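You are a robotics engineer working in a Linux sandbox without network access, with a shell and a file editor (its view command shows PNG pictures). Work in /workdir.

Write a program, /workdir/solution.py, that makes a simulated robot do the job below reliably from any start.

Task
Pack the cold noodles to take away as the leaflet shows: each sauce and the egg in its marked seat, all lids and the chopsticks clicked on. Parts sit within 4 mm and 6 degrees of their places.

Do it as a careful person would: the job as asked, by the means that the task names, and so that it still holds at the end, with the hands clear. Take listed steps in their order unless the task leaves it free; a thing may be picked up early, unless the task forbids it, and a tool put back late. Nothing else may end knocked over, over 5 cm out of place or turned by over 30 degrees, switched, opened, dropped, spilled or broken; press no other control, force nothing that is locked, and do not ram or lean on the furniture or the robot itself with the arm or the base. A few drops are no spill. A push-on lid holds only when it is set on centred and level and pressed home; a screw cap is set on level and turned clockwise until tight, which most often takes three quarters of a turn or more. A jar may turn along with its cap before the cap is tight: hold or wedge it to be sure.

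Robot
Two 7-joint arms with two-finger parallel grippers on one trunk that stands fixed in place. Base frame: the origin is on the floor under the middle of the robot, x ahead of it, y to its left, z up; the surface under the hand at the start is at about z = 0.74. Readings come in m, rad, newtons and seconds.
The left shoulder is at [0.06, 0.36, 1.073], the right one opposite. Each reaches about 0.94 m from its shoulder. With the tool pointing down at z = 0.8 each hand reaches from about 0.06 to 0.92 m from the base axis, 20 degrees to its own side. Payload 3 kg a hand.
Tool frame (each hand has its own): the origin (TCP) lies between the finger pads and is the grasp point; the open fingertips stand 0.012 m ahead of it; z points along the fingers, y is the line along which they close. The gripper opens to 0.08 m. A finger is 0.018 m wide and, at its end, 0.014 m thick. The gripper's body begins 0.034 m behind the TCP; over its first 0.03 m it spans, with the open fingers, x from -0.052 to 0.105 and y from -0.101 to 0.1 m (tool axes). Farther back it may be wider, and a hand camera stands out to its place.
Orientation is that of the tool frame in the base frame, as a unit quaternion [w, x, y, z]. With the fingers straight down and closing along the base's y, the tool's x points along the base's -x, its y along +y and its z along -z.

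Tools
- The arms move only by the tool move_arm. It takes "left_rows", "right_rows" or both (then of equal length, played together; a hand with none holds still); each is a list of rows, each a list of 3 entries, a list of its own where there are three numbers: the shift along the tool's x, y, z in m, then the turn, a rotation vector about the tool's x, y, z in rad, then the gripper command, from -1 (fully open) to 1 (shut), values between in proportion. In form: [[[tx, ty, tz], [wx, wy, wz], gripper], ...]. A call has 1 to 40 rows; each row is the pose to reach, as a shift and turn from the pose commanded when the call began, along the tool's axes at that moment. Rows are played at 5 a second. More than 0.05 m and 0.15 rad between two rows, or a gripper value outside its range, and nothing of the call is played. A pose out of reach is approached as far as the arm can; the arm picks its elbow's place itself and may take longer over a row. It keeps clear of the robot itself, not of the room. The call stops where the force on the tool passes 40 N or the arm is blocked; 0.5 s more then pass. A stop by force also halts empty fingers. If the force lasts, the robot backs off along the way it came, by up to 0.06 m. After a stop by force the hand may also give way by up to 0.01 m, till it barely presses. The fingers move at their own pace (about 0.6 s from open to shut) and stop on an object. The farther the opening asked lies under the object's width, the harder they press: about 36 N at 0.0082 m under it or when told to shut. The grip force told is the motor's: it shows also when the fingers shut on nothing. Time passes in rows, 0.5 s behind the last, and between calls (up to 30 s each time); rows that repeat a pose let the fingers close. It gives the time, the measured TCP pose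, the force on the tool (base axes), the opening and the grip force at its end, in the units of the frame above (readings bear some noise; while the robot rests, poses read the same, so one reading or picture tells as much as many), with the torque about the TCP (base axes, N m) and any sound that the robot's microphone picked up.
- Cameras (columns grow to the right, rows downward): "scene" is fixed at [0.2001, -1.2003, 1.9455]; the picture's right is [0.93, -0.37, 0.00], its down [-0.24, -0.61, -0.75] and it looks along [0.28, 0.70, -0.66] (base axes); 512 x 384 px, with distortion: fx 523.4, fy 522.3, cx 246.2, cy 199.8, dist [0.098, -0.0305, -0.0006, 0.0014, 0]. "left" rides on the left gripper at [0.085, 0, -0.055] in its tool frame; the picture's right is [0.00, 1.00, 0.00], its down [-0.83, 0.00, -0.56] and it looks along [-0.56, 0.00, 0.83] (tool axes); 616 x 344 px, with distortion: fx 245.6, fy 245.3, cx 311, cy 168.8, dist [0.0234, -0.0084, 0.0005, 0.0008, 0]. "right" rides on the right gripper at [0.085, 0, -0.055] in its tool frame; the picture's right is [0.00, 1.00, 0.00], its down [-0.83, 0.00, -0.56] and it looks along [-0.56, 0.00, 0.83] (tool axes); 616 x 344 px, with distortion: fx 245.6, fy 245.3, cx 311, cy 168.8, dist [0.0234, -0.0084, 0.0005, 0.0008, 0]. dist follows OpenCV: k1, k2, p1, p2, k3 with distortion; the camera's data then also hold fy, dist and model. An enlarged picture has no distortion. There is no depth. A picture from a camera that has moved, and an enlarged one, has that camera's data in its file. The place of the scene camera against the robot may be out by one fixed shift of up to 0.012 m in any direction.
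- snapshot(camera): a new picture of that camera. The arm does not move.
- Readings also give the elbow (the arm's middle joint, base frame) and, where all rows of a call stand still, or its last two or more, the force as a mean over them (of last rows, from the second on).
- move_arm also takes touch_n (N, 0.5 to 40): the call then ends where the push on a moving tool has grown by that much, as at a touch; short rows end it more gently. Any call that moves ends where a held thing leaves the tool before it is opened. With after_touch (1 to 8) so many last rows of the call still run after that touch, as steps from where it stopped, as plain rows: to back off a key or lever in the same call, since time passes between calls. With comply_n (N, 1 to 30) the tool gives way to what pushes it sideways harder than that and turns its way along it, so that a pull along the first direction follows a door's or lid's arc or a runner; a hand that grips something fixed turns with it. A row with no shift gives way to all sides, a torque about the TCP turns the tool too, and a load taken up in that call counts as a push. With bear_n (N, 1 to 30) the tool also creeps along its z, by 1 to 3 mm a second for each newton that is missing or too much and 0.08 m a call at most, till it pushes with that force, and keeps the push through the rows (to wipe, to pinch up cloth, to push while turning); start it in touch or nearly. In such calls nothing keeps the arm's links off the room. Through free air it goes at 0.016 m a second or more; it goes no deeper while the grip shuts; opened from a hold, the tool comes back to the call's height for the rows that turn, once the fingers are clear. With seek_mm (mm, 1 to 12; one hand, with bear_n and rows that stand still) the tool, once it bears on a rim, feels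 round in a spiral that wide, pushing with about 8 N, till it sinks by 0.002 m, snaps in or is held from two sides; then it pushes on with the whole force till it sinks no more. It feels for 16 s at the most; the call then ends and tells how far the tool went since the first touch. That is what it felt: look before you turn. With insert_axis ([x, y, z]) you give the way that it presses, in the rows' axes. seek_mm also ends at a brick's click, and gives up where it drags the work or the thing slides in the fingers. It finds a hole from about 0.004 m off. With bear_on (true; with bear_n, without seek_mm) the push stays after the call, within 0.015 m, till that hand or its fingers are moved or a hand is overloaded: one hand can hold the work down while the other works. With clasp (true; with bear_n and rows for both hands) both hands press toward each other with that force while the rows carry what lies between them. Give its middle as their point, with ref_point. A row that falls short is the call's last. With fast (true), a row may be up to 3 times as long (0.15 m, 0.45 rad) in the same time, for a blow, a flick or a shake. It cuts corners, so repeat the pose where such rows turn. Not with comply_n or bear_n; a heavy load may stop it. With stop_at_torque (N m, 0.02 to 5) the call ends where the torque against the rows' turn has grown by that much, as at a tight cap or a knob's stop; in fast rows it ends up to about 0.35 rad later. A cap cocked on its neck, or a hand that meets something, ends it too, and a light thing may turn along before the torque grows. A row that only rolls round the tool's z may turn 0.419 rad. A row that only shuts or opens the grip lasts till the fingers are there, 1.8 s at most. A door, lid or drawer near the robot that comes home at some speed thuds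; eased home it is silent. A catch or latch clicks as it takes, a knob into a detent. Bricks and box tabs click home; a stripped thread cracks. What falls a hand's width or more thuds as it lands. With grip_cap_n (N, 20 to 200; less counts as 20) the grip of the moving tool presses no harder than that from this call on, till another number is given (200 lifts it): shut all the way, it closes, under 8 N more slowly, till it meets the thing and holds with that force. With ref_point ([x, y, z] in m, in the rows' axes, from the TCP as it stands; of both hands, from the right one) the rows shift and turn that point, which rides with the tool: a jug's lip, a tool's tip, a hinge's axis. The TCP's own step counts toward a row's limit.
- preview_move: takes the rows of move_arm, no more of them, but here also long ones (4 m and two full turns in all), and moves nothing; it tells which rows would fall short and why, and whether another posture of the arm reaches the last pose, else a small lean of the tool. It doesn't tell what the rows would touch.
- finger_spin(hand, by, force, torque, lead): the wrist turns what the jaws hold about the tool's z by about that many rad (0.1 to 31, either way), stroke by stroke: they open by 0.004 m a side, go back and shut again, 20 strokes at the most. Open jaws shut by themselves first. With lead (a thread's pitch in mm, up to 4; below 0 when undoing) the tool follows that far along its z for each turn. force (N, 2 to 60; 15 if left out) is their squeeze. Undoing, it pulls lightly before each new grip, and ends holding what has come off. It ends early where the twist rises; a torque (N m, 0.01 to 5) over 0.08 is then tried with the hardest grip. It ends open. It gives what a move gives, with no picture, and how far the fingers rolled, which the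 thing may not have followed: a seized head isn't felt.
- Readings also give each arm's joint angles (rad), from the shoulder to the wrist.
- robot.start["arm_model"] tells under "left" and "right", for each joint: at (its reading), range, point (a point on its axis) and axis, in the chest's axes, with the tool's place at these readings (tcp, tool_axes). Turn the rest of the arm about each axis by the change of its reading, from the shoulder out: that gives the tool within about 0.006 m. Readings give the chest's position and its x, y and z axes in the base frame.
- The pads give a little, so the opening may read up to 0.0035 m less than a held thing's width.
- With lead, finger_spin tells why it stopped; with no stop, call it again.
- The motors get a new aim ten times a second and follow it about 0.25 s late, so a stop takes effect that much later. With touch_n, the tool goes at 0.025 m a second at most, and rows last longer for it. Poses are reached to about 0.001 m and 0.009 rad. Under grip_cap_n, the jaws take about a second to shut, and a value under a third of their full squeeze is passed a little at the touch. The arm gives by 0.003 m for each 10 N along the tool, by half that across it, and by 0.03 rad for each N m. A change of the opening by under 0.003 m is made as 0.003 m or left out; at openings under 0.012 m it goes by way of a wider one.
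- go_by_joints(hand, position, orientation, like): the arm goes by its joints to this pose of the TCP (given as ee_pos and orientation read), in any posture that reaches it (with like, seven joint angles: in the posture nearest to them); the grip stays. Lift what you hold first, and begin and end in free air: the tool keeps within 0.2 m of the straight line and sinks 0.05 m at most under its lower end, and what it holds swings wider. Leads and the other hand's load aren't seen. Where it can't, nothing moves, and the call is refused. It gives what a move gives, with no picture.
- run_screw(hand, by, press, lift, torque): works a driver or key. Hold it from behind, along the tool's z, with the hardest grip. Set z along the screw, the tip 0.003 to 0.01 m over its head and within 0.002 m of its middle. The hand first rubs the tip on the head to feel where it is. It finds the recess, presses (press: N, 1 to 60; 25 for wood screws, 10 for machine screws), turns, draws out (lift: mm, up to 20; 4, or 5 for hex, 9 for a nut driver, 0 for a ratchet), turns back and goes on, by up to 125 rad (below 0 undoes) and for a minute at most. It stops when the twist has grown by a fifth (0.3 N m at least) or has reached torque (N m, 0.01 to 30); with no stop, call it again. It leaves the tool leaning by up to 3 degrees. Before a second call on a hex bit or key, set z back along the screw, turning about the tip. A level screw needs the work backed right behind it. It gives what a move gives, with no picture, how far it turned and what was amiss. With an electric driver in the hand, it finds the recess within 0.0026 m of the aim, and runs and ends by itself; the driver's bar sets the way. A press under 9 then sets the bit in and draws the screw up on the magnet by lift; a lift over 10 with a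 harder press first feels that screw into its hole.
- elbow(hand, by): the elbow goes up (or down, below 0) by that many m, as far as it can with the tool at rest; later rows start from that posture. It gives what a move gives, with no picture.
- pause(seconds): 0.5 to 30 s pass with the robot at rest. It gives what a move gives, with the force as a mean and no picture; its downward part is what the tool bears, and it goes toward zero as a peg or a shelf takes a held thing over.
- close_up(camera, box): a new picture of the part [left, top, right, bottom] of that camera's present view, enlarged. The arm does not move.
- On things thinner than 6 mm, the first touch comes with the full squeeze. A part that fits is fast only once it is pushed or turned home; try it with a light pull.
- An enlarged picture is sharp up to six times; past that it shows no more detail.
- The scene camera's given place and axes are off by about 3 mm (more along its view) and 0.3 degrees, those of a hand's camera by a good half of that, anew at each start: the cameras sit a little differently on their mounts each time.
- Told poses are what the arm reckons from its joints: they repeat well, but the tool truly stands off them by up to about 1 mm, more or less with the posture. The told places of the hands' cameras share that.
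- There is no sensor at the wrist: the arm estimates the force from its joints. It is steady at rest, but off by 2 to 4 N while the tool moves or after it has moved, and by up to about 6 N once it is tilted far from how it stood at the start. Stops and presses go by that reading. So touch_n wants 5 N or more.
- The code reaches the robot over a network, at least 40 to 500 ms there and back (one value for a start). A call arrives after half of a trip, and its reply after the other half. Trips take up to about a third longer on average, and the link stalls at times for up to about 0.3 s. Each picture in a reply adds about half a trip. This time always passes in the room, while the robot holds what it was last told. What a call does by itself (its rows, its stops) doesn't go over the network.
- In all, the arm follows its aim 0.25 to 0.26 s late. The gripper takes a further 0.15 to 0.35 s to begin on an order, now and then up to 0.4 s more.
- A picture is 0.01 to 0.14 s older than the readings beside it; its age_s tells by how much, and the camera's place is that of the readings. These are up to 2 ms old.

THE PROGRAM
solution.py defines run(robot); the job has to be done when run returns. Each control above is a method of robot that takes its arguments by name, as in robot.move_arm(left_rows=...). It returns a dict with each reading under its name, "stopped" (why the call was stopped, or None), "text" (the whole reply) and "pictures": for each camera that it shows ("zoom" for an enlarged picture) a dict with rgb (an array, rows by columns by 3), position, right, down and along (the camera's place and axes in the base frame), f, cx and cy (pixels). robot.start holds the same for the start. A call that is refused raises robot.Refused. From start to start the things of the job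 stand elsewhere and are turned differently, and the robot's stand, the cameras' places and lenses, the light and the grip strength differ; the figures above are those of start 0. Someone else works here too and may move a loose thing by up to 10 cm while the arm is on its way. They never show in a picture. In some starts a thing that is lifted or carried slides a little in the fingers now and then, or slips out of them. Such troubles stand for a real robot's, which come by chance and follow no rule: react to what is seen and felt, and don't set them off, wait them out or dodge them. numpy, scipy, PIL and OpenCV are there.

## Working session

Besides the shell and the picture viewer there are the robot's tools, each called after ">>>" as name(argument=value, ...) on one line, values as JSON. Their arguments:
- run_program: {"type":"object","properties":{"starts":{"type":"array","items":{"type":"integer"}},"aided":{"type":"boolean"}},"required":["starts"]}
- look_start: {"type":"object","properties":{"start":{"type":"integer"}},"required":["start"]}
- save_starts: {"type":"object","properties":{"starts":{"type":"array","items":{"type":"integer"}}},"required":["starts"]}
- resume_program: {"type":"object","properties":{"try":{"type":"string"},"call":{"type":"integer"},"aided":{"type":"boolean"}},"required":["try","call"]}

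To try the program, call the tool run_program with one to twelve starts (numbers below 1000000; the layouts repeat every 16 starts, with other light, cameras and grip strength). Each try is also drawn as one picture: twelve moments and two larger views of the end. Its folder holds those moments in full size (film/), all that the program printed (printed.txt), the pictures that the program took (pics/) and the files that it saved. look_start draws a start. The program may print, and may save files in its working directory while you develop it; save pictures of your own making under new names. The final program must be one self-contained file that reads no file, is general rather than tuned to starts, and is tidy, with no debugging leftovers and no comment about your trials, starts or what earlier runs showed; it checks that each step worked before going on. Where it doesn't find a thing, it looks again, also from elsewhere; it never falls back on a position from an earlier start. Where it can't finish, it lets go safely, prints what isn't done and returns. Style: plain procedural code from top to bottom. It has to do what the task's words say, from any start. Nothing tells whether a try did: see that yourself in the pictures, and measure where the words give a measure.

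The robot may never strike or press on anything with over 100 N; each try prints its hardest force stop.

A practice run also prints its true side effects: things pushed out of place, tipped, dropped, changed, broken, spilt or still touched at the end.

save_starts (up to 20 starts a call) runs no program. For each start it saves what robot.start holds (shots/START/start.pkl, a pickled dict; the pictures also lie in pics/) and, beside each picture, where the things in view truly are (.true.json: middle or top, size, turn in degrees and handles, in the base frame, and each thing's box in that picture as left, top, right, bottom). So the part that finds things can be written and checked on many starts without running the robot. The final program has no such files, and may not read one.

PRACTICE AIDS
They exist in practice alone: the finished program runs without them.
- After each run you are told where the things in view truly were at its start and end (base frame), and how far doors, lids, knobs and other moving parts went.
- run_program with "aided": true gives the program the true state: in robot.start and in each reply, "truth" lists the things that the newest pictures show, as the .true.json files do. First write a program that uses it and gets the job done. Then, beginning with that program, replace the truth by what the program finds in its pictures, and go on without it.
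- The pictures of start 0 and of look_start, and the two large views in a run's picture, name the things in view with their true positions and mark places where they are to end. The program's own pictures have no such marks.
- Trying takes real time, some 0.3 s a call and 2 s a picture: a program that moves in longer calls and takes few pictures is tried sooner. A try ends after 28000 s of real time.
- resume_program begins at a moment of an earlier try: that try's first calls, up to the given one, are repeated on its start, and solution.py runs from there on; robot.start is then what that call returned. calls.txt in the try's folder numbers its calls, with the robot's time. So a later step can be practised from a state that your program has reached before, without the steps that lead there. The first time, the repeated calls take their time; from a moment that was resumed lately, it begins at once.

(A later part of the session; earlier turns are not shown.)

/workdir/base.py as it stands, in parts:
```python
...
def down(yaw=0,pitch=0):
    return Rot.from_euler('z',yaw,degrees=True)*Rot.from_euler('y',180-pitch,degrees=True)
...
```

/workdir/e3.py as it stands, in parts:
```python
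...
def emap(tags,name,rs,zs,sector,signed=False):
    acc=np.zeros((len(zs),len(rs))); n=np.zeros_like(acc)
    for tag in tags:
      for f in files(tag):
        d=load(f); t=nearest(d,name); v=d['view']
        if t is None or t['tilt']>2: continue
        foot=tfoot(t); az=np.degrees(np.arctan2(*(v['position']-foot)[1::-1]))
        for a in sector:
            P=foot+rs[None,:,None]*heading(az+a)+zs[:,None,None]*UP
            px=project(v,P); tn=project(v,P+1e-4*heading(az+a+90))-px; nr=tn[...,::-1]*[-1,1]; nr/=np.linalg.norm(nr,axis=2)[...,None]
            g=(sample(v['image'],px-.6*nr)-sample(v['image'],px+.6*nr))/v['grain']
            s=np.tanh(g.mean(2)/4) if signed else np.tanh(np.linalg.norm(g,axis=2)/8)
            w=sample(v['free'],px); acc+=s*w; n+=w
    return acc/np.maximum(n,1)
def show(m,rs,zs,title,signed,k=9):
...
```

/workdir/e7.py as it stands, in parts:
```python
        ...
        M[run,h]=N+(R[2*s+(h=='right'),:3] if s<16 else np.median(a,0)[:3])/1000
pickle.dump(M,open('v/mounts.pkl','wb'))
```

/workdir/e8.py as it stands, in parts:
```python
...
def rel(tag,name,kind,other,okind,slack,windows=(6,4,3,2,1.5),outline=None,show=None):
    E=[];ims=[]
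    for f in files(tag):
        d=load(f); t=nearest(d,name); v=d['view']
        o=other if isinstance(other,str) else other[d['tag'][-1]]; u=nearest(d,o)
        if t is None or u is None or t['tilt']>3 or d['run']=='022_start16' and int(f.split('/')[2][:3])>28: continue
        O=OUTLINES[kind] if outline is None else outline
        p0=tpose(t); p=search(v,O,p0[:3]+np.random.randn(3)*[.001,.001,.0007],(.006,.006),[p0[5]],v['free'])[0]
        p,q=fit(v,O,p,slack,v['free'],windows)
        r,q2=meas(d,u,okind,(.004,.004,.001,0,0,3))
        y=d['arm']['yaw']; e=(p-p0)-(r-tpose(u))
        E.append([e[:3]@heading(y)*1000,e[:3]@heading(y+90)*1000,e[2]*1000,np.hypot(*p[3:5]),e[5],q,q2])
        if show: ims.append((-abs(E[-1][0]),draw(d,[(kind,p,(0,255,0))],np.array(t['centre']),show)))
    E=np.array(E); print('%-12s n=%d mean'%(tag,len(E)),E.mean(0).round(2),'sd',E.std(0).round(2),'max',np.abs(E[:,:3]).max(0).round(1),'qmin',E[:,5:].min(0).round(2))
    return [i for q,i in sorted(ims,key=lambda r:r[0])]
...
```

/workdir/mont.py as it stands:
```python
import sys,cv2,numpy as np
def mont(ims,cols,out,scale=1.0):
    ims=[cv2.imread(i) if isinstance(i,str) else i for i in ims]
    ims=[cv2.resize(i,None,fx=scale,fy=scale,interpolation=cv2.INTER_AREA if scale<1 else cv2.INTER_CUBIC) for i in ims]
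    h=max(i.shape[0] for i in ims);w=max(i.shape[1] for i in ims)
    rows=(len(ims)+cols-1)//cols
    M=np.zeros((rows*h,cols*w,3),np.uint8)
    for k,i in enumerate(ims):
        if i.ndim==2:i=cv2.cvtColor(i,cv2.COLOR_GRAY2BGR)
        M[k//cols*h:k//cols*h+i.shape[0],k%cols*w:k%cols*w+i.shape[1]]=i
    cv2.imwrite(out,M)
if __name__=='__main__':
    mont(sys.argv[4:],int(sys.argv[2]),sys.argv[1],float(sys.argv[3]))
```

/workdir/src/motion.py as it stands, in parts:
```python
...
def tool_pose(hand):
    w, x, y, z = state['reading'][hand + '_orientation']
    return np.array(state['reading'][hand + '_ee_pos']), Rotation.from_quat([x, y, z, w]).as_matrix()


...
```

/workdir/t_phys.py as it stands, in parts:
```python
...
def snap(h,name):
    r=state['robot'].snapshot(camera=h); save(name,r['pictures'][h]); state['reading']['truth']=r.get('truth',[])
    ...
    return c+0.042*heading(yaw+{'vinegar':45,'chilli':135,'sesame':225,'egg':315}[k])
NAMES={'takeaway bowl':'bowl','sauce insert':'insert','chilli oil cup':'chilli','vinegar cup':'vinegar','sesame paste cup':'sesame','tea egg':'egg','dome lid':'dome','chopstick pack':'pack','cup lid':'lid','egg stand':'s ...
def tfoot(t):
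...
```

```bash
cd /workdir && mkdir -p old && cp src/*.py old/ && cat > src/head.py <<'E'
"""Packs the cold noodles as the leaflet shows: insert, sauce cups, their lids, egg, dome, chopsticks.

Every part is found by its outline in the hand cameras. Before a part is set down, it and its place
are measured in one picture. Lids and chopsticks count as on only once they were heard to snap.
"""
import cv2
import numpy as np
from scipy.spatial.transform import Rotation

TABLE = 0.74
UP = np.array([0.0, 0.0, 1.0])
SHOULDER = {'left': np.array([0.06, 0.36, 1.073]), 'right': np.array([0.06, -0.36, 1.073])}
OWN_SIDE = {'left': 1, 'right': -1}
OTHER = {'left': 'right', 'right': 'left'}

# The parts in the leaflet's order, each with the thing that takes it.
STEPS = {'insert': 'bowl', 'chilli': 'insert', 'vinegar': 'insert', 'sesame': 'insert',
         'chilli lid': 'chilli', 'vinegar lid': 'vinegar', 'sesame lid': 'sesame',
         'egg': 'insert', 'dome': 'bowl', 'chopsticks': 'dome'}
SAUCES = ('chilli', 'vinegar', 'sesame')
SEAT_ANGLE = {'vinegar': 45, 'chilli': 135, 'sesame': 225, 'egg': 315}
SEAT_CIRCLE = 0.042     # from the insert's middle to a seat's
CLIP_OFFSET = 0.0152    # from the dome's middle to a clip's
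DOME_ROOF = 0.058
EGG_WAIST = 0.0235      # from the egg's foot to where it is widest

# Radius and height of each kind of thing; the long ones are a row of such cylinders.
SIZE = {'bowl': (0.076, 0.062), 'insert': (0.072, 0.016), 'cup': (0.0235, 0.030), 'lid': (0.0262, 0.009),
        'egg': (0.021, 0.054), 'dome': (0.080, 0.070), 'chopsticks': (0.012, 0.010),
        'stand': (0.030, 0.015), 'rest': (0.026, 0.012)}
HALF_LENGTH = {'chopsticks': 0.085, 'rest': 0.05}
# How high over the table a part's foot is once it is set in its place.
PLACE_HEIGHT = {'insert': 0.052, 'cup': 0.056, 'lid': 0.0815, 'egg': 0.056, 'dome': 0.057, 'chopsticks': 0.124}
# Finger openings: to come down round a part, to hold it, and to let it go.
OPENINGS = {'insert': (0.058, 0.038, 0.054), 'cup': (0.064, 0.040, 0.052), 'lid': (0.068, 0.046, 0.057),
            'egg': (0.058, 0.037, 0.048), 'dome': (0.052, 0.023, 0.045), 'chopsticks': (0.038, 0.012, 0.030)}
# The kinds whose turn matters, with the turn after which their outline repeats.
PERIOD = {'insert': 90, 'dome': 180, 'chopsticks': 180}

state = {}    # the robot, its last readings and what each hand was last told
world = {}    # name -> pose: the middle of the foot (3), the tilt as a level rotation vector (2), the yaw; in degrees
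packed = []   # the parts that are in their places


class Trouble(Exception):
    """The job cannot be finished."""


# ---------------------------------------------------------------- geometry

def kind_of(name):
    return 'cup' if name in SAUCES else name.split()[-1]


def heading(angle):
    return np.array([np.cos(np.radians(angle)), np.sin(np.radians(angle)), 0.0])


def wrap(angle, period=360):
    return (angle + period / 2) % period - period / 2


def at_height(p, z):
    return np.array([p[0], p[1], z])


def apart(a, b):
    return np.hypot(a[0] - b[0], a[1] - b[1])


def level(foot, yaw=0):
    return np.array([*foot, 0, 0, yaw])


def tilted(pose):
    return Rotation.from_rotvec([*pose[3:5], 0], degrees=True)


def turned(pose):
    return tilted(pose) * Rotation.from_euler('z', pose[5], degrees=True)


def frame(yaw, lean):
    """The tool's axes. It leans about the line along which the fingers close; a positive lean raises the camera."""
    return Rotation.from_euler('ZY', [yaw, 180 + lean], degrees=True).as_matrix()


def ride(pose, before, after):
    """The pose of a thing that rides with a tool from one (place, axes) to another."""
    change = after[1] @ before[1].T
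    turn = Rotation.from_matrix(change) * turned(pose)
    axis = turn.apply(UP)
    tilt = np.cross(UP, axis) / (np.hypot(*axis[:2]) + 1e-12) * np.degrees(np.arccos(np.clip(axis[2], -1, 1)))
    x, y, _ = (Rotation.from_rotvec(-tilt, degrees=True) * turn).apply([1, 0, 0])
    return np.array([*(after[0] + change @ (pose[:3] - before[0])), *tilt[:2], np.degrees(np.arctan2(y, x))])


def cylinders(name):
    """A known thing as upright cylinders: rows of x, y, radius, top."""
    pose, kind = world[name], kind_of(name)
    radius, height = SIZE[kind]
    if kind == 'egg':
        middles = pose[:3] + tilted(pose).apply([radius * UP, (height - radius) * UP])
        return [(x, y, radius, z + radius) for x, y, z in middles]
    along = np.linspace(-1, 1, 9) * HALF_LENGTH[kind] if kind in HALF_LENGTH else [0]
    return [(x, y, radius, z) for x, y, z in pose[:3] + turned(pose).apply([(x, 0, height) for x in along])]


def obstacles(*skip):
    return np.array([row for name in world if name not in skip for row in cylinders(name)]).reshape(-1, 4)


def place_of(name):
    """The pose in which a part is to be set down."""
    kind, base, yaw = kind_of(name), world[STEPS[name]], world[name][5]
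    foot = at_height(base, TABLE + PLACE_HEIGHT[kind])
    if name in SEAT_ANGLE:
        foot += SEAT_CIRCLE * heading(base[5] + SEAT_ANGLE[name])
    if kind in ('dome', 'chopsticks'):
        yaw += wrap(world['insert' if kind == 'dome' else 'dome'][5] - yaw, 180)
    return level(foot, yaw)
E
cat > src/see.py <<'E'


# ---------------------------------------------------------------- outlines in pictures
# An outline is a thing's sharp edges as rows of: point (3); the way the edge runs, anticlockwise as seen (3);
# whether the inside is brighter (1), darker (-1) or either (0); and whether the edge shows on the side
# toward the camera (1), on the far side (-1) or on both (0).

def circle(radius, height, sign, side=0, middle=(0, 0, 0)):
    angles = np.linspace(0, 360, int(24 + 900 * radius), endpoint=False)
    return np.array([(*(middle + radius * heading(a) + height * UP), *heading(a + 90), sign, side) for a in angles])


def edges(corners, sign, side=0):
    rows = []
    for a, b in zip(np.array(corners[:-1]), np.array(corners[1:])):
        length = np.linalg.norm(b - a)
        for t in np.linspace(0.0015, length - 0.0015, int(5 + 250 * length)):
            rows.append((*(a + t * (b - a) / length), *((b - a) / length), sign, side))
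    return np.array(rows)


def block(length, width, bottom, top, sign, aside=0):
    corners = np.array([(1, -1), (1, 1), (-1, 1), (-1, -1), (1, -1)]) * [length / 2, width / 2] + [0, aside]
    return np.vstack([edges([(*corner, z) for corner in corners], sign, side) for z, side in ((bottom, 1), (top, -1))])


PAD_BORDER = [[(0.009, 0.0498, 0.0094), (0.009, 0.0492, -0.005)], [(0.0075, 0.0487, -0.005), (-0.0083, 0.0485, -0.005)]]
OUTLINES = {
    'bowl': np.vstack([circle(0.076, 0.062, 1), circle(0.073, 0.062, -1)]),
    'insert': np.vstack([circle(0.072, 0.004, 1)]
                        + [circle(radius, 0.016, sign, 0, SEAT_CIRCLE * heading(angle))
                           for angle in SEAT_ANGLE.values() for radius, sign in ((0.025, 1), (0.022, -1))]),
    'cup': np.vstack([circle(0.0213, 0.0235, 0, -1), circle(0.0216, 0.029, 0, 1), circle(0.0236, 0.0295, 1),
                      circle(0.019, 0, 1, 1)]),
    'sauce': circle(0.0216, 0.024, 0),
    'lid': np.vstack([circle(0.0243, 0.0062, 1), circle(0.0263, 0.0073, 1, -1), circle(0.0264, 0, 1, 1)]),
    'disc': circle(0.0255, 0.007, 1),
    'dome': np.vstack([circle(0.072, 0.0565, 1), circle(0.080, 0.006, 1), circle(0.0738, 0.006, -1)]
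                      + [block(0.0318, 0.0076, 0.069, 0.070, 1, side * CLIP_OFFSET) for side in (-1, 1)]),
    'chopsticks': block(0.19, 0.0197, 0.001, 0.009, 0),
    'pads': np.vstack([edges([(x, side * y, z) for x, y, z in line[::-side]], -1)
                       for side in (-1, 1) for line in PAD_BORDER]),
}


def egg_rim(eye):
    """The egg's outline from a point in its own frame: a blunt and a pointed half of an ellipsoid."""
    rows = []
    angles = np.radians(np.arange(0, 360, 7))[:, None]
    for half, side in ((EGG_WAIST, -1), (0.0295, 1)):
        radii = np.array([0.0202, 0.0202, half])
        sight = (eye - EGG_WAIST * UP) / radii
        first = np.cross(sight, [1.0, 0.1, 0.01])
        first, second = (v / np.linalg.norm(v) for v in (first, np.cross(sight, first)))
        spread = np.sqrt(max(0.0, 1 - 1 / (sight @ sight)))
        units = sight / (sight @ sight) + spread * (np.cos(angles) * first + np.sin(angles) * second)
        courses = np.cos(angles) * second - np.sin(angles) * first
        rim = np.c_[units * radii + EGG_WAIST * UP, courses * radii / half, np.zeros((len(angles), 2))]
        rows.append(rim[units[:, 2] * side > 0])
    return np.vstack(rows)


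def outline_seen(view, shape, pose):
    eye = turned(pose).inv().apply(view['position'] - pose[:3])
    if shape == 'egg':
        return egg_rim(eye)
    rows = OUTLINES[shape]
    return rows[(np.cross(rows[:, 3:6], UP) * (eye - rows[:, :3])).sum(axis=1) * rows[:, 7] >= 0]


def project(view, points):
    """The pixels at which a picture shows points."""
    d = points - view['position']
    depth = np.maximum(d @ view['along'], 0.005)
    x, y = d @ view['right'] / depth, d @ view['down'] / depth
    k1, k2, p1, p2, k3 = view['dist']
    r2 = np.minimum(x * x + y * y, 2.5)
    scale = 1 + r2 * (k1 + r2 * (k2 + r2 * k3))
    return np.stack([view['f'] * (x * scale + 2 * p1 * x * y + p2 * (r2 + 2 * x * x)) + view['cx'],
                     view['fy'] * (y * scale + 2 * p2 * x * y + p1 * (r2 + 2 * y * y)) + view['cy']], axis=-1)


def sample(image, pixels):
    return cv2.remap(image, pixels.astype(np.float32), None, cv2.INTER_LINEAR)


def hide(view, points):
    """Takes what the points' hull covers out of the free part of a view."""
    hull = cv2.convexHull(np.clip(project(view, points), -2000, 2000).round().astype(np.int32))
    cv2.fillConvexPoly(view['free'], hull, 0)
    cv2.polylines(view['free'], [hull], True, 0, 5)


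def prepared(picture):
    """A picture with its smoothed image, its grain, its usual colour and the mask of its free part."""
    image = cv2.GaussianBlur(picture['rgb'].astype(np.float32), (0, 0), 0.8)
    free = np.zeros(image.shape[:2], np.float32)
    free[3:-3, 3:-3] = 1
    grain = max(0.5, float(np.median(np.linalg.norm(np.diff(image, axis=1), axis=2))))
    return {'dist': (0,) * 5, 'fy': picture['f'], **picture, 'image': image, 'free': free, 'grain': grain,
            'usual': np.median(image[:len(image) * 2 // 3], axis=(0, 1))}


def fit(view, shape, pose, slack, windows=(6, 4, 3, 2, 1.5)):
    """Moves an outline onto the picture's edges, held near the given pose by its six slacks.
    Returns the share of the outline that then lies on an edge, and the pose."""
    start, pose, slack = np.array(pose, float), np.array(pose, float), np.array(slack, float)
    for window in windows:
        outline = outline_seen(view, shape, pose)
        points = pose[:3] + turned(pose).apply(outline[:, :3])
        pixels = project(view, points)
        normals = (project(view, points + 1e-4 * turned(pose).apply(outline[:, 3:6])) - pixels)[:, ::-1] * [-1, 1]
        normals /= np.linalg.norm(normals, axis=1)[:, None] + 1e-12
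        seen = sample(view['free'], pixels[:, None])[:, 0] > 0.99

        steps = np.arange(-window - 1, window + 1.1, 0.5)
        profile = sample(view['image'], pixels[:, None] + steps[:, None] * normals[:, None])
        fall = profile[:, :-2] - profile[:, 2:]
        signed = outline[:, 6:7] * (fall @ [0.3, 0.6, 0.75])
        strength = np.where(outline[:, 6:7] == 0, np.linalg.norm(fall, axis=2), signed) / view['grain']
        before, here, after = strength[:, :-2], strength[:, 1:-1], strength[:, 2:]
        merit = np.sqrt(np.maximum(here, 0)) * np.exp(-0.5 * (steps[2:-2] / window) ** 2)
        merit *= (here >= before) & (here > after) & (here > 2.5)
        best = np.arange(len(points)), merit.argmax(axis=1)
        before, here, after = before[best], here[best], after[best]
        offset = steps[2:-2][best[1]] + 0.25 * (after - before) / np.maximum(2 * here - before - after, 1e-6)
        trust = seen * (merit[best] > 0) * np.clip(here / 8, 0, 1)

        nudged = [project(view, near[:3] + turned(near).apply(outline[:, :3])) for near in pose + np.diag(slack) / 100]
        slopes = 100 * ((np.array(nudged) - pixels) * normals).sum(axis=2).T
        drift = (pose - start) / np.maximum(slack, 1e-9)
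        step = np.zeros(6)
        for spread in (window / 2, window / 3, window / 4):
            weight = 0.3 * trust / (1 + ((offset - slopes @ step) / spread) ** 2) ** 2
            step = np.linalg.solve(slopes.T @ (weight[:, None] * slopes) + np.eye(6),
                                   slopes.T @ (weight * offset) - drift)
        pose += step * slack
    on_edge = (trust > 0.4) & (np.abs(offset - slopes @ step) < 0.8)
    return on_edge.sum() / max(seen.sum(), 0.4 * len(seen)), pose


def from_above(view, middle, half, cell):
    """The picture and its free part, drawn on a level grid of 2 * half + 1 cells round a point."""
    xs, ys = (middle[k] + cell * np.arange(-half[k], half[k] + 1) for k in (0, 1))
    pixels = project(view, np.stack(np.meshgrid(xs, ys, [middle[2]], indexing='ij'), axis=-1)[:, :, 0])
    return sample(view['image'], pixels), cv2.erode(sample(view['free'], pixels), np.ones((3, 3)))


def peaks(score, count, radius):
    score, found = score.copy(), []
    for _ in range(count):
        i, j = np.unravel_index(score.argmax(), score.shape)
        found.append((i, j))
        cv2.circle(score, (int(j), int(i)), int(radius), -9, -1)
    return found


def search(view, shape, middle, span, yaws, count=1):
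    """Slides a level outline over the view, up to span (x, y) from the middle. Returns the best poses."""
    cell = np.clip((view['position'][2] - middle[2]) / 200, 0.0008, 0.002)
    border = int(np.hypot(*OUTLINES[shape][:, :2].T).max() / cell) + 2
    half = (np.array(span) / cell).astype(int)
    outlines = [outline_seen(view, shape, level(middle, yaw))[::2] for yaw in yaws]
    score, seen = np.zeros((2, len(yaws), *(2 * half + 1)), np.float32)
    for height in np.unique(OUTLINES[shape][:, 2]):
        plan, shown = from_above(view, middle + height * UP, half + border, cell)
        gx, gy = (cv2.Sobel(plan, cv2.CV_32F, *order) / (8 * view['grain']) for order in ((0, 1), (1, 0)))
        xx, xy, yy = (cv2.GaussianBlur(g.sum(axis=2), (0, 0), 0.7) for g in (gx * gx, gx * gy, gy * gy))
        cosine, sine = shown * (xx - yy) / (xx + yy + 6), shown * 2 * xy / (xx + yy + 6)
        for k, yaw in enumerate(yaws):
            for row in outlines[k][outlines[k][:, 2] == height]:
                i, j = border + np.round((row[0] * heading(yaw) + row[1] * heading(yaw + 90))[:2] / cell).astype(int)
                part = np.s_[i:i + score.shape[1], j:j + score.shape[2]]
                twice = 2 * (np.radians(yaw) + np.arctan2(row[4], row[3]))
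                score[k] -= np.float32(np.cos(twice)) * cosine[part] + np.float32(np.sin(twice)) * sine[part]
                seen[k] += shown[part]
    score /= np.maximum(seen, 0.6 * len(outlines[0]))
    return [level(middle + cell * np.array([i - half[0], j - half[1], 0]), yaws[score[:, i, j].argmax()])
            for i, j in peaks(score.max(axis=0), count, 0.015 / cell)]
E
cat > src/find.py <<'E'


# ---------------------------------------------------------------- finding the parts
# A tint is a colour against the table's: how much redder, bluer and brighter it is.

TINTS = {'table': (0, 0, 0), 'chilli': (0.85, 0.2, -0.2), 'vinegar': (-0.12, 0.35, -0.27), 'sesame': (-0.04, -0.05, 0.22),
         'egg': (0.17, -0.08, -0.05), 'pale': (-0.22, 0.4, 0.17)}
SEAT_TINTS = {'chilli': (0.4, 0.34, -0.05), 'vinegar': (-0.18, 0.4, -0.18), 'sesame': (-0.08, 0, 0.12),
              'egg': (-0.25, 0.42, 0.22)}
WORK_AREA = np.array([0.765, 0, TABLE]), (0.225, 0.45)


def tint(view, rgb):
    logs = np.log((rgb + 3) / (view['usual'] + 3))
    return logs @ np.array([[1, 0, 0], [-1, -1, 0.4], [0, 1, 0]], np.float32)


def tint_at(view, middle, radius):
    """The tint of a level patch; not a number where it is hidden."""
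    pixels = project(view, np.array([[middle + radius * k * heading(a) for a in range(0, 360, 30)] for k in (0.5, 1)]))
    shown = sample(view['free'], pixels) > 0.99
    return tint(view, np.median(sample(view['image'], pixels)[shown], axis=0)) if shown.mean() > 0.4 else np.nan


def has_its_colour(view, name, pose):
    height, radius = {'cup': (0.024, 0.015), 'lid': (0.007, 0.018), 'egg': (0.028, 0.012), 'dome': (0.056, 0.05),
                      'chopsticks': (0.01, 0.008), 'insert': (0.004, 0.012), 'bowl': (0.062, 0.0745)}[kind_of(name)]
    seen = tint_at(view, pose[:3] + tilted(pose).apply(height * UP), radius)
    nearest = min(TINTS, key=lambda colour: np.linalg.norm(seen - np.array(TINTS[colour])))
    return nearest == (name if name in TINTS else 'pale')


def by_seat_colours(view, pose):
    """The insert's pose, turned so that the coloured seats lie where they are seen; None where they don't show."""
    def mismatch(turn):
        return sum(np.linalg.norm(tint_at(view, pose[:3] + 0.004 * UP + SEAT_CIRCLE * heading(pose[5] + turn + angle),
                                          0.011) - np.array(SEAT_TINTS[seat])) for seat, angle in SEAT_ANGLE.items())
    best, second = sorted((0, 90, 180, 270), key=mismatch)[:2]
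    return level(pose[:3], pose[5] + best) if mismatch(best) < 0.7 * mismatch(second) else None


def egg_fit(view, waist, standing_height):
    """The best fit of an egg that stands or lies in the line of sight to a point."""
    def on_sight(z):
        return waist + (view['position'] - waist) * (z - waist[2]) / (view['position'][2] - waist[2])
    share, pose = fit(view, 'egg', level(on_sight(standing_height + 0.026) - 0.026 * UP),
                      (0.004, 0.004, 0.002, 0, 0, 0), (9, 6, 4, 2, 1.5))
    fits = [(share + 0.1, pose)]
    for yaw in range(0, 360, 30):
        pose = np.array([0, 0, 0, *(102 * heading(yaw + 90)[:2]), yaw])
        pose[:3] = on_sight(TABLE + 0.0195) - tilted(pose).apply(0.026 * UP)
        fits.append(fit(view, 'egg', pose, (0.004, 0.004, 0.001, 5, 5, 0), (9, 6, 4, 2, 1.5)))
    return max(fits, key=lambda result: result[0])


def candidates(view, name):
    """Fits at the most likely places of the whole work area, as (share, pose)."""
    kind, (middle, span) = kind_of(name), WORK_AREA
    if kind == 'egg':
        cell, waist = 0.002, middle + 0.028 * UP
        half = (np.array(span) / cell).astype(int)
        plan, shown = from_above(view, waist, half, cell)
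        likeness = shown * np.exp(-np.linalg.norm(tint(view, plan) - np.float32(TINTS['egg']), axis=2) / 0.1)
        return [egg_fit(view, waist + cell * np.array([i - half[0], j - half[1], 0]), TABLE + 0.004)
                for i, j in peaks(cv2.GaussianBlur(likeness, (0, 0), 0.009 / cell), 3, 0.03 / cell)]
    shape = {'cup': 'sauce', 'lid': 'disc'}.get(kind, kind)
    yaws = np.arange(0, PERIOD[kind], 4 if kind == 'chopsticks' else 6) if kind in PERIOD else [0]
    rise = 0.008 * (kind == 'chopsticks')
    return [fit(view, shape, pose, (0.004, 0.004, rise, 0, 0, 3 * (kind in PERIOD)))
            for pose in search(view, shape, middle + rise * UP, span, yaws, 4 if shape == kind else 20)]


def find(view, name):
    """Where a thing is on the table, or None."""
    others = obstacles(name, *(packed if name == 'bowl' else ['stand', 'rest'] if name in ('egg', 'chopsticks') else []))
    for share, pose in sorted(candidates(view, name), key=lambda result: -result[0]):
        taken = (np.hypot(*(others[:, :2] - pose[:2]).T) < others[:, 2]).any()
        if share > (0.3 if name == 'dome' else 0.5) and not taken and (name == 'bowl' or has_its_colour(view, name, pose)):
            return by_seat_colours(view, pose) if name == 'insert' else pose
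    return None


def locate(view, name, span=0.012):
    """The pose of a thing near the place where it is thought to be, or None."""
    kind, guess = kind_of(name), world[name]
    if kind == 'egg':
        share, pose = egg_fit(view, guess[:3] + tilted(guess).apply(0.026 * UP), max(guess[2], TABLE + 0.002))
        return pose if share > 0.5 else None
    shape = 'sauce' if kind == 'cup' and name in packed else kind
    yaws = guess[5] + (np.arange(-4, 5, 2) if kind in PERIOD else np.zeros(1))
    tilt = 2 * (kind == 'chopsticks')
    pose = search(view, shape, guess[:3], (span, span), yaws)[0]
    share, pose = fit(view, shape, pose, (0.003, 0.003, 0.002, tilt, tilt, 2 * (kind in PERIOD)))
    state['share'] = share
    return pose if share > 0.3 else None


def in_fingers(view, hand, name):
    """The pose of a held part, which may have slid down or swung about the line between the pads."""
    kind, arm, p = kind_of(name), state[hand], tool_pose(hand)[0]
    fits = [(0.25, world[name])]
    for drop in (0, 0.003, 0.006, 0.009):
        for swing in (0, -7, 7, -14, 14):
            guess = ride(world[name], (p, frame(arm['yaw'], arm['lean'])),
                         (p - drop * UP, frame(arm['yaw'], arm['lean'] + swing)))
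            tilt = 2 if swing or kind in PERIOD else 0.3
            share, pose = fit(view, kind, guess, (0.002, 0.002, 0.002, tilt, tilt, 2 * (kind in PERIOD)))
            fits.append((share - 0.1 * (swing != 0) - 15 * np.linalg.norm(pose[:3] - world[name][:3]), pose))
    state['share'] = max(fits, key=lambda result: result[0])[0]
    return max(fits, key=lambda result: result[0])[1]


def hide_fingers(view, p, axes, opening):
    for side in (-1, 1):
        for half_width, corners in ((0.01, ((-0.001, 0.013), (0.015, 0.013), (-0.001, -0.012), (0.018, -0.008))),
                                    (0.011, ((0.002, -0.008), (0.018, -0.008), (0.034, -0.03), (0.034, -0.045),
                                             (0.002, -0.045)))):
            points = [(x, side * (opening / 2 + y), z) for x in (-half_width, half_width) for y, z in corners]
            hide(view, p + np.array(points) @ axes.T)


def hide_part(view, name):
    height = SIZE[kind_of(name)][1]
    hide(view, np.array([(x, y, z) + radius * heading(a) for x, y, radius, top in cylinders(name)
                         for z in (top - height, top) for a in range(0, 360, 20)]))


def camera_mount(picture, p, axes):
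    """Where a hand's camera sits in the tool frame, from the border of the wide open finger pads."""
    view = prepared(picture)
    view['position'] = axes.T @ (picture['position'] - p)
    for way in ('right', 'down', 'along'):
        view[way] = axes.T @ picture[way]
    share, pose = max((fit(view, 'pads', level(0.004 * (np.array(corner) - 1)), (0.003, 0.003, 0.003, 0, 0, 0),
                           (8, 6, 4, 2, 1.5)) for corner in np.ndindex(3, 3, 3)), key=lambda result: result[0])
    return view['position'] - pose[:3] * (share > 0.6)
E
cat > data.py <<'E'
import pickle,glob,os,numpy as np,cv2
exec(''.join(open('src/%s.py'%n).read() for n in ('head','see','find')))
from mont import mont
np.set_printoptions(suppress=True,linewidth=200)
NAMES={'takeaway bowl':'bowl','sauce insert':'insert','chilli oil cup':'chilli','vinegar cup':'vinegar','sesame paste cup':'sesame','tea egg':'egg','dome lid':'dome','chopstick pack':'chopsticks','cup lid':'lid','egg stand':'stand','chopstick rest':'rest'}
def tfoot(t): return np.array(t['centre'])-UP*t['size'][2]/2
MOUNTS=pickle.load(open('v/mounts.pkl','rb'))
def load(f):
    d=pickle.load(open(f,'rb')); d['file']=f; d['run']=f.split('/')[1]
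    v=prepared(d['pic'])
    v['position']=d['tool'][0]+d['tool'][1]@(d['mount'] if 'mount' in d else MOUNTS[d['run'],d['hand']])
    hide_fingers(v,*d['tool'],d['width']); d['view']=v; return d
def files(tag):
    return sorted(f for f in glob.glob('runs/0[12][245]_*/*_'+tag+'.pkl') if f.split('/')[1][:3] in('014','015','022') and (f.split('/')[1],pickle.load(open(f,'rb'))['hand']) in MOUNTS and not(f.split('/')[1]=='022_start16' and int(f.split('/')[2][:3])>28))
def things(d,name):
    return [t for t in d['truth'] if NAMES.get(t['name'])==name.split()[-1]]
def tpose(t): return np.array([*tfoot(t),0,0,t['yaw']])
def nearest(d,name):
    c=things(d,name)
    return min(c,key=lambda t:np.linalg.norm(tfoot(t)-d['tool'][0])) if c else None
def draw(d,items,centre=None,rad=0.05,size=300,mask=False,text=''):
    v=d['view']; im=v['rgb'][:,:,::-1].copy()
    if mask: im[v['free']<.5]//=2
    if centre is None: x0,y0,k,W,H=0,0,1.0,616,344
    else:
        c=project(v,np.array(centre)); r=v['f']*rad/((centre-v['position'])@v['along']); k=size/2/r; x0,y0=c-r; W=H=size
    im=cv2.warpAffine(im,np.array([[k,0,-x0*k],[0,k,-y0*k]]),(W,H),flags=cv2.INTER_CUBIC)
    im=np.clip(im*(110/max(40,im.mean())),0,255).astype(np.uint8)
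    for kind,pose,col in items:
        T=turned(pose); o=outline_seen(v,kind,pose)
        for p in (project(v,pose[:3]+T.apply(o[:,:3]))-[x0,y0])*k: cv2.circle(im,(int(round(p[0]*4)),int(round(p[1]*4))),3,col,-1,cv2.LINE_AA,2)
    cv2.putText(im,d['run'][9:]+' '+d['tag']+' '+text,(2,12),0,0.4,(0,255,255),1)
    return im
E
cat > f1.py <<'E'
from data import *
import time,sys
ORDER=['bowl','insert','dome','chopsticks','egg',*SAUCES,'chilli lid','vinegar lid','sesame lid']
S={}
for f in files(sys.argv[1]):
    d=load(f); world.clear(); t0=time.time(); line=[]
    for n in ORDER:
        p=find(d['view'],n); T=things(d,n)
        if p is None:
            if T: line.append('MISS '+n)
            continue
        world[n]=p
        if not T: line.append('unlisted %s %s'%(n,p.round(2))); continue
        t=min(T,key=lambda t:apart(tfoot(t),p)); e=apart(tfoot(t),p)*1000; dy=wrap(p[5]-t['yaw'],{'insert':360}.get(n,180)) if n in PERIOD else 0
        S.setdefault(kind_of(n),[]).append((e,abs(dy),abs(p[2]-tfoot(t)[2])*1000))
        if e>6 or abs(dy)>4 or np.hypot(*p[3:5])>5: line.append('BAD %s %.0f %.0f tilt %.0f'%(n,e,dy,np.hypot(*p[3:5])))
    if line: print(d['run'],d['hand'],'%.1fs'%(time.time()-t0),line,flush=True)
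for k,a in S.items(): print(k,len(a),np.mean(a,0).round(1),np.max(a,0).round(1))
E
python f1.py survey0 > v/o1.txt 2>&1 & python f1.py survey1 > v/o2.txt 2>&1; wait; cat v/o1.txt v/o2.txt
```

```text
014_start3 right 4.3s ['BAD dome 8 0 tilt 0', 'MISS egg']
015_start1 left 3.6s ['MISS egg']
015_start1 right 3.7s ['MISS egg']
015_start12 left 3.6s ['MISS egg']
015_start12 right 4.4s ['MISS egg']
015_start2 left 4.2s ['MISS dome', 'MISS egg']
015_start2 right 4.1s ['BAD dome 6 1 tilt 0', 'MISS egg']
015_start4 left 3.9s ['MISS egg']
015_start5 right 3.9s ['BAD dome 2 -4 tilt 0']
015_start8 left 3.8s ['MISS egg']
022_start10 left 3.9s ['BAD egg 16 0 tilt 104']
022_start10 right 4.3s ['MISS egg']
022_start11 right 3.8s ['MISS egg']
022_start13 left 3.8s ['BAD egg 12 0 tilt 0']
022_start13 right 4.0s ['BAD egg 18 0 tilt 105']
022_start14 left 4.0s ['MISS egg']
022_start14 right 4.0s ['BAD dome 1 -5 tilt 0', 'MISS egg']
022_start15 left 3.8s ['MISS egg']
022_start15 right 4.2s ['MISS egg']
022_start16 right 4.7s ['MISS dome', 'MISS egg']
022_start19 right 4.0s ['MISS egg']
022_start6 left 4.3s ['MISS egg']
022_start6 right 4.6s ['BAD egg 16 0 tilt 106']
022_start7 left 5.0s ['MISS egg']
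022_start7 right 3.9s ['BAD egg 13 0 tilt 106']
bowl 34 [2. 0. 0.] [4.2 0.  0. ]
insert 34 [1.9 0.3 0. ] [4.6 0.9 0. ]
dome 32 [2.6 1.3 0. ] [8.1 5.1 0. ]
chopsticks 34 [1.1 0.3 1.8] [2.6 0.7 3.4]
egg 15 [6.9 0.  6. ] [17.9  0.  20.8]
cup 102 [1.6 0.  0. ] [4.7 0.  0. ]
lid 102 [1.6 0.  0.5] [5.3 0.  0.5]
014_start3 left 4.0s ['MISS vinegar', 'MISS sesame lid']
014_start3 right 4.0s ['MISS insert', 'MISS dome', 'BAD chopsticks 16 0 tilt 0', 'MISS egg', 'MISS sesame lid']
015_start1 left 4.0s ['MISS insert', 'BAD chilli 474 0 tilt 0', 'BAD vinegar 501 0 tilt 0', 'MISS sesame', 'MISS sesame lid']
015_start1 right 4.0s ['MISS insert', 'MISS dome', 'BAD egg 18 0 tilt 105', 'BAD vinegar 490 0 tilt 0', 'BAD vinegar lid 328 0 tilt 0', 'MISS sesame lid']
015_start12 left 4.1s ['MISS insert', 'BAD chopsticks 53 1 tilt 0', 'BAD vinegar 467 0 tilt 0', 'MISS sesame', 'MISS sesame lid']
015_start12 right 4.5s ['MISS insert', 'MISS dome', 'BAD sesame lid 333 0 tilt 0']
015_start2 left 4.1s ['BAD chopsticks 399 -2 tilt 0', 'BAD egg 17 0 tilt 104', 'MISS vinegar', 'MISS sesame lid']
015_start2 right 4.0s ['MISS insert', 'MISS dome', 'BAD chopsticks 26 0 tilt 0', 'MISS sesame lid']
015_start4 left 4.5s ['MISS insert', 'MISS egg', 'BAD vinegar 503 0 tilt 0', 'MISS sesame', 'MISS sesame lid']
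015_start4 right 4.4s ['MISS insert', 'MISS dome', 'MISS chilli', 'BAD sesame lid 329 0 tilt 0']
015_start5 left 4.0s ['MISS insert', 'BAD chopsticks 29 -1 tilt 0', 'BAD chilli 485 0 tilt 0', 'BAD vinegar 540 0 tilt 0', 'MISS sesame', 'MISS sesame lid']
015_start5 right 3.8s ['MISS insert', 'MISS dome', 'BAD vinegar lid 346 0 tilt 0', 'MISS sesame lid']
015_start8 left 3.8s ['MISS insert', 'BAD vinegar 493 0 tilt 0', 'MISS sesame', 'MISS sesame lid']
015_start8 right 4.0s ['MISS insert', 'MISS dome', 'MISS chilli', 'BAD vinegar lid 333 0 tilt 0', 'MISS sesame lid']
022_start10 left 4.1s ['MISS chilli', 'MISS vinegar', 'MISS sesame lid']
022_start10 right 4.3s ['MISS insert', 'MISS dome', 'BAD chopsticks 10 -0 tilt 0', 'MISS sesame lid']
022_start11 left 4.1s ['MISS insert', 'MISS chilli', 'BAD vinegar 525 0 tilt 0', 'MISS sesame', 'BAD sesame lid 105 0 tilt 0']
022_start11 right 4.1s ['MISS insert', 'MISS dome', 'BAD vinegar lid 333 0 tilt 0', 'MISS sesame lid']
022_start13 left 4.1s ['MISS insert', 'BAD chopsticks 6 -0 tilt 0', 'BAD egg 7 0 tilt 103', 'BAD vinegar 490 0 tilt 0', 'MISS sesame', 'MISS sesame lid']
022_start13 right 4.0s ['MISS insert', 'MISS dome', 'BAD egg 19 0 tilt 104', 'MISS chilli', 'BAD vinegar 481 0 tilt 0', 'BAD sesame lid 338 0 tilt 0']
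022_start14 left 4.3s ['MISS insert', 'BAD vinegar 496 0 tilt 0', 'MISS sesame', 'MISS sesame lid']
022_start14 right 4.3s ['MISS insert', 'MISS dome', 'BAD vinegar 487 0 tilt 0', 'BAD vinegar lid 330 0 tilt 0']
022_start15 left 4.5s ['MISS insert', 'BAD chopsticks 28 0 tilt 0', 'BAD vinegar 556 0 tilt 0', 'MISS sesame', 'MISS sesame lid']
022_start15 right 4.5s ['MISS insert', 'MISS dome', 'BAD chopsticks 12 0 tilt 0', 'BAD sesame lid 335 0 tilt 0']
022_start16 left 4.4s ['BAD chilli 26 0 tilt 0', 'MISS vinegar', 'MISS sesame', 'MISS sesame lid']
022_start16 right 4.3s ['MISS insert', 'MISS dome', 'BAD chopsticks 23 -0 tilt 0', 'MISS egg', 'BAD sesame lid 329 0 tilt 0']
022_start19 left 4.3s ['MISS insert', 'BAD chilli 492 0 tilt 0', 'BAD vinegar 501 0 tilt 0', 'MISS sesame lid']
022_start19 right 4.1s ['MISS insert', 'MISS dome', 'BAD chopsticks 18 0 tilt 0', 'MISS egg', 'MISS sesame lid']
022_start6 left 4.2s ['MISS insert', 'BAD vinegar 548 0 tilt 0', 'MISS sesame', 'BAD sesame lid 153 0 tilt 0']
022_start6 right 4.2s ['MISS insert', 'MISS dome', 'BAD egg 19 0 tilt 107', 'MISS chilli', 'BAD vinegar lid 336 0 tilt 0', 'BAD sesame lid 131 0 tilt 0']
022_start7 left 4.4s ['MISS vinegar', 'MISS sesame', 'BAD sesame lid 136 0 tilt 0']
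022_start7 right 4.5s ['MISS insert', 'MISS dome', 'MISS egg', 'MISS vinegar lid', 'MISS sesame lid']
022_start9 left 4.1s ['MISS insert', 'BAD chilli 508 0 tilt 0', 'BAD vinegar 524 0 tilt 0', 'MISS sesame', 'BAD sesame lid 84 0 tilt 0']
022_start9 right 4.0s ['MISS insert', 'MISS dome', 'BAD chopsticks 6 -0 tilt 0', 'MISS sesame lid']
bowl 34 [1.4 0.  0. ] [3.3 0.  0. ]
insert 5 [1.5 0.5 0. ] [2.6 0.7 0. ]
dome 17 [1.1 0.9 0. ] [2.  3.3 0. ]
chopsticks 34 [20.1  0.6  4.5] [398.9   1.8  16.2]
egg 29 [4.  0.  4.5] [19.2  0.  20.8]
cup 78 [124.   0.   0.] [555.9   0.    0. ]
lid 78 [56.   0.   0.5] [346.    0.    0.5]
```

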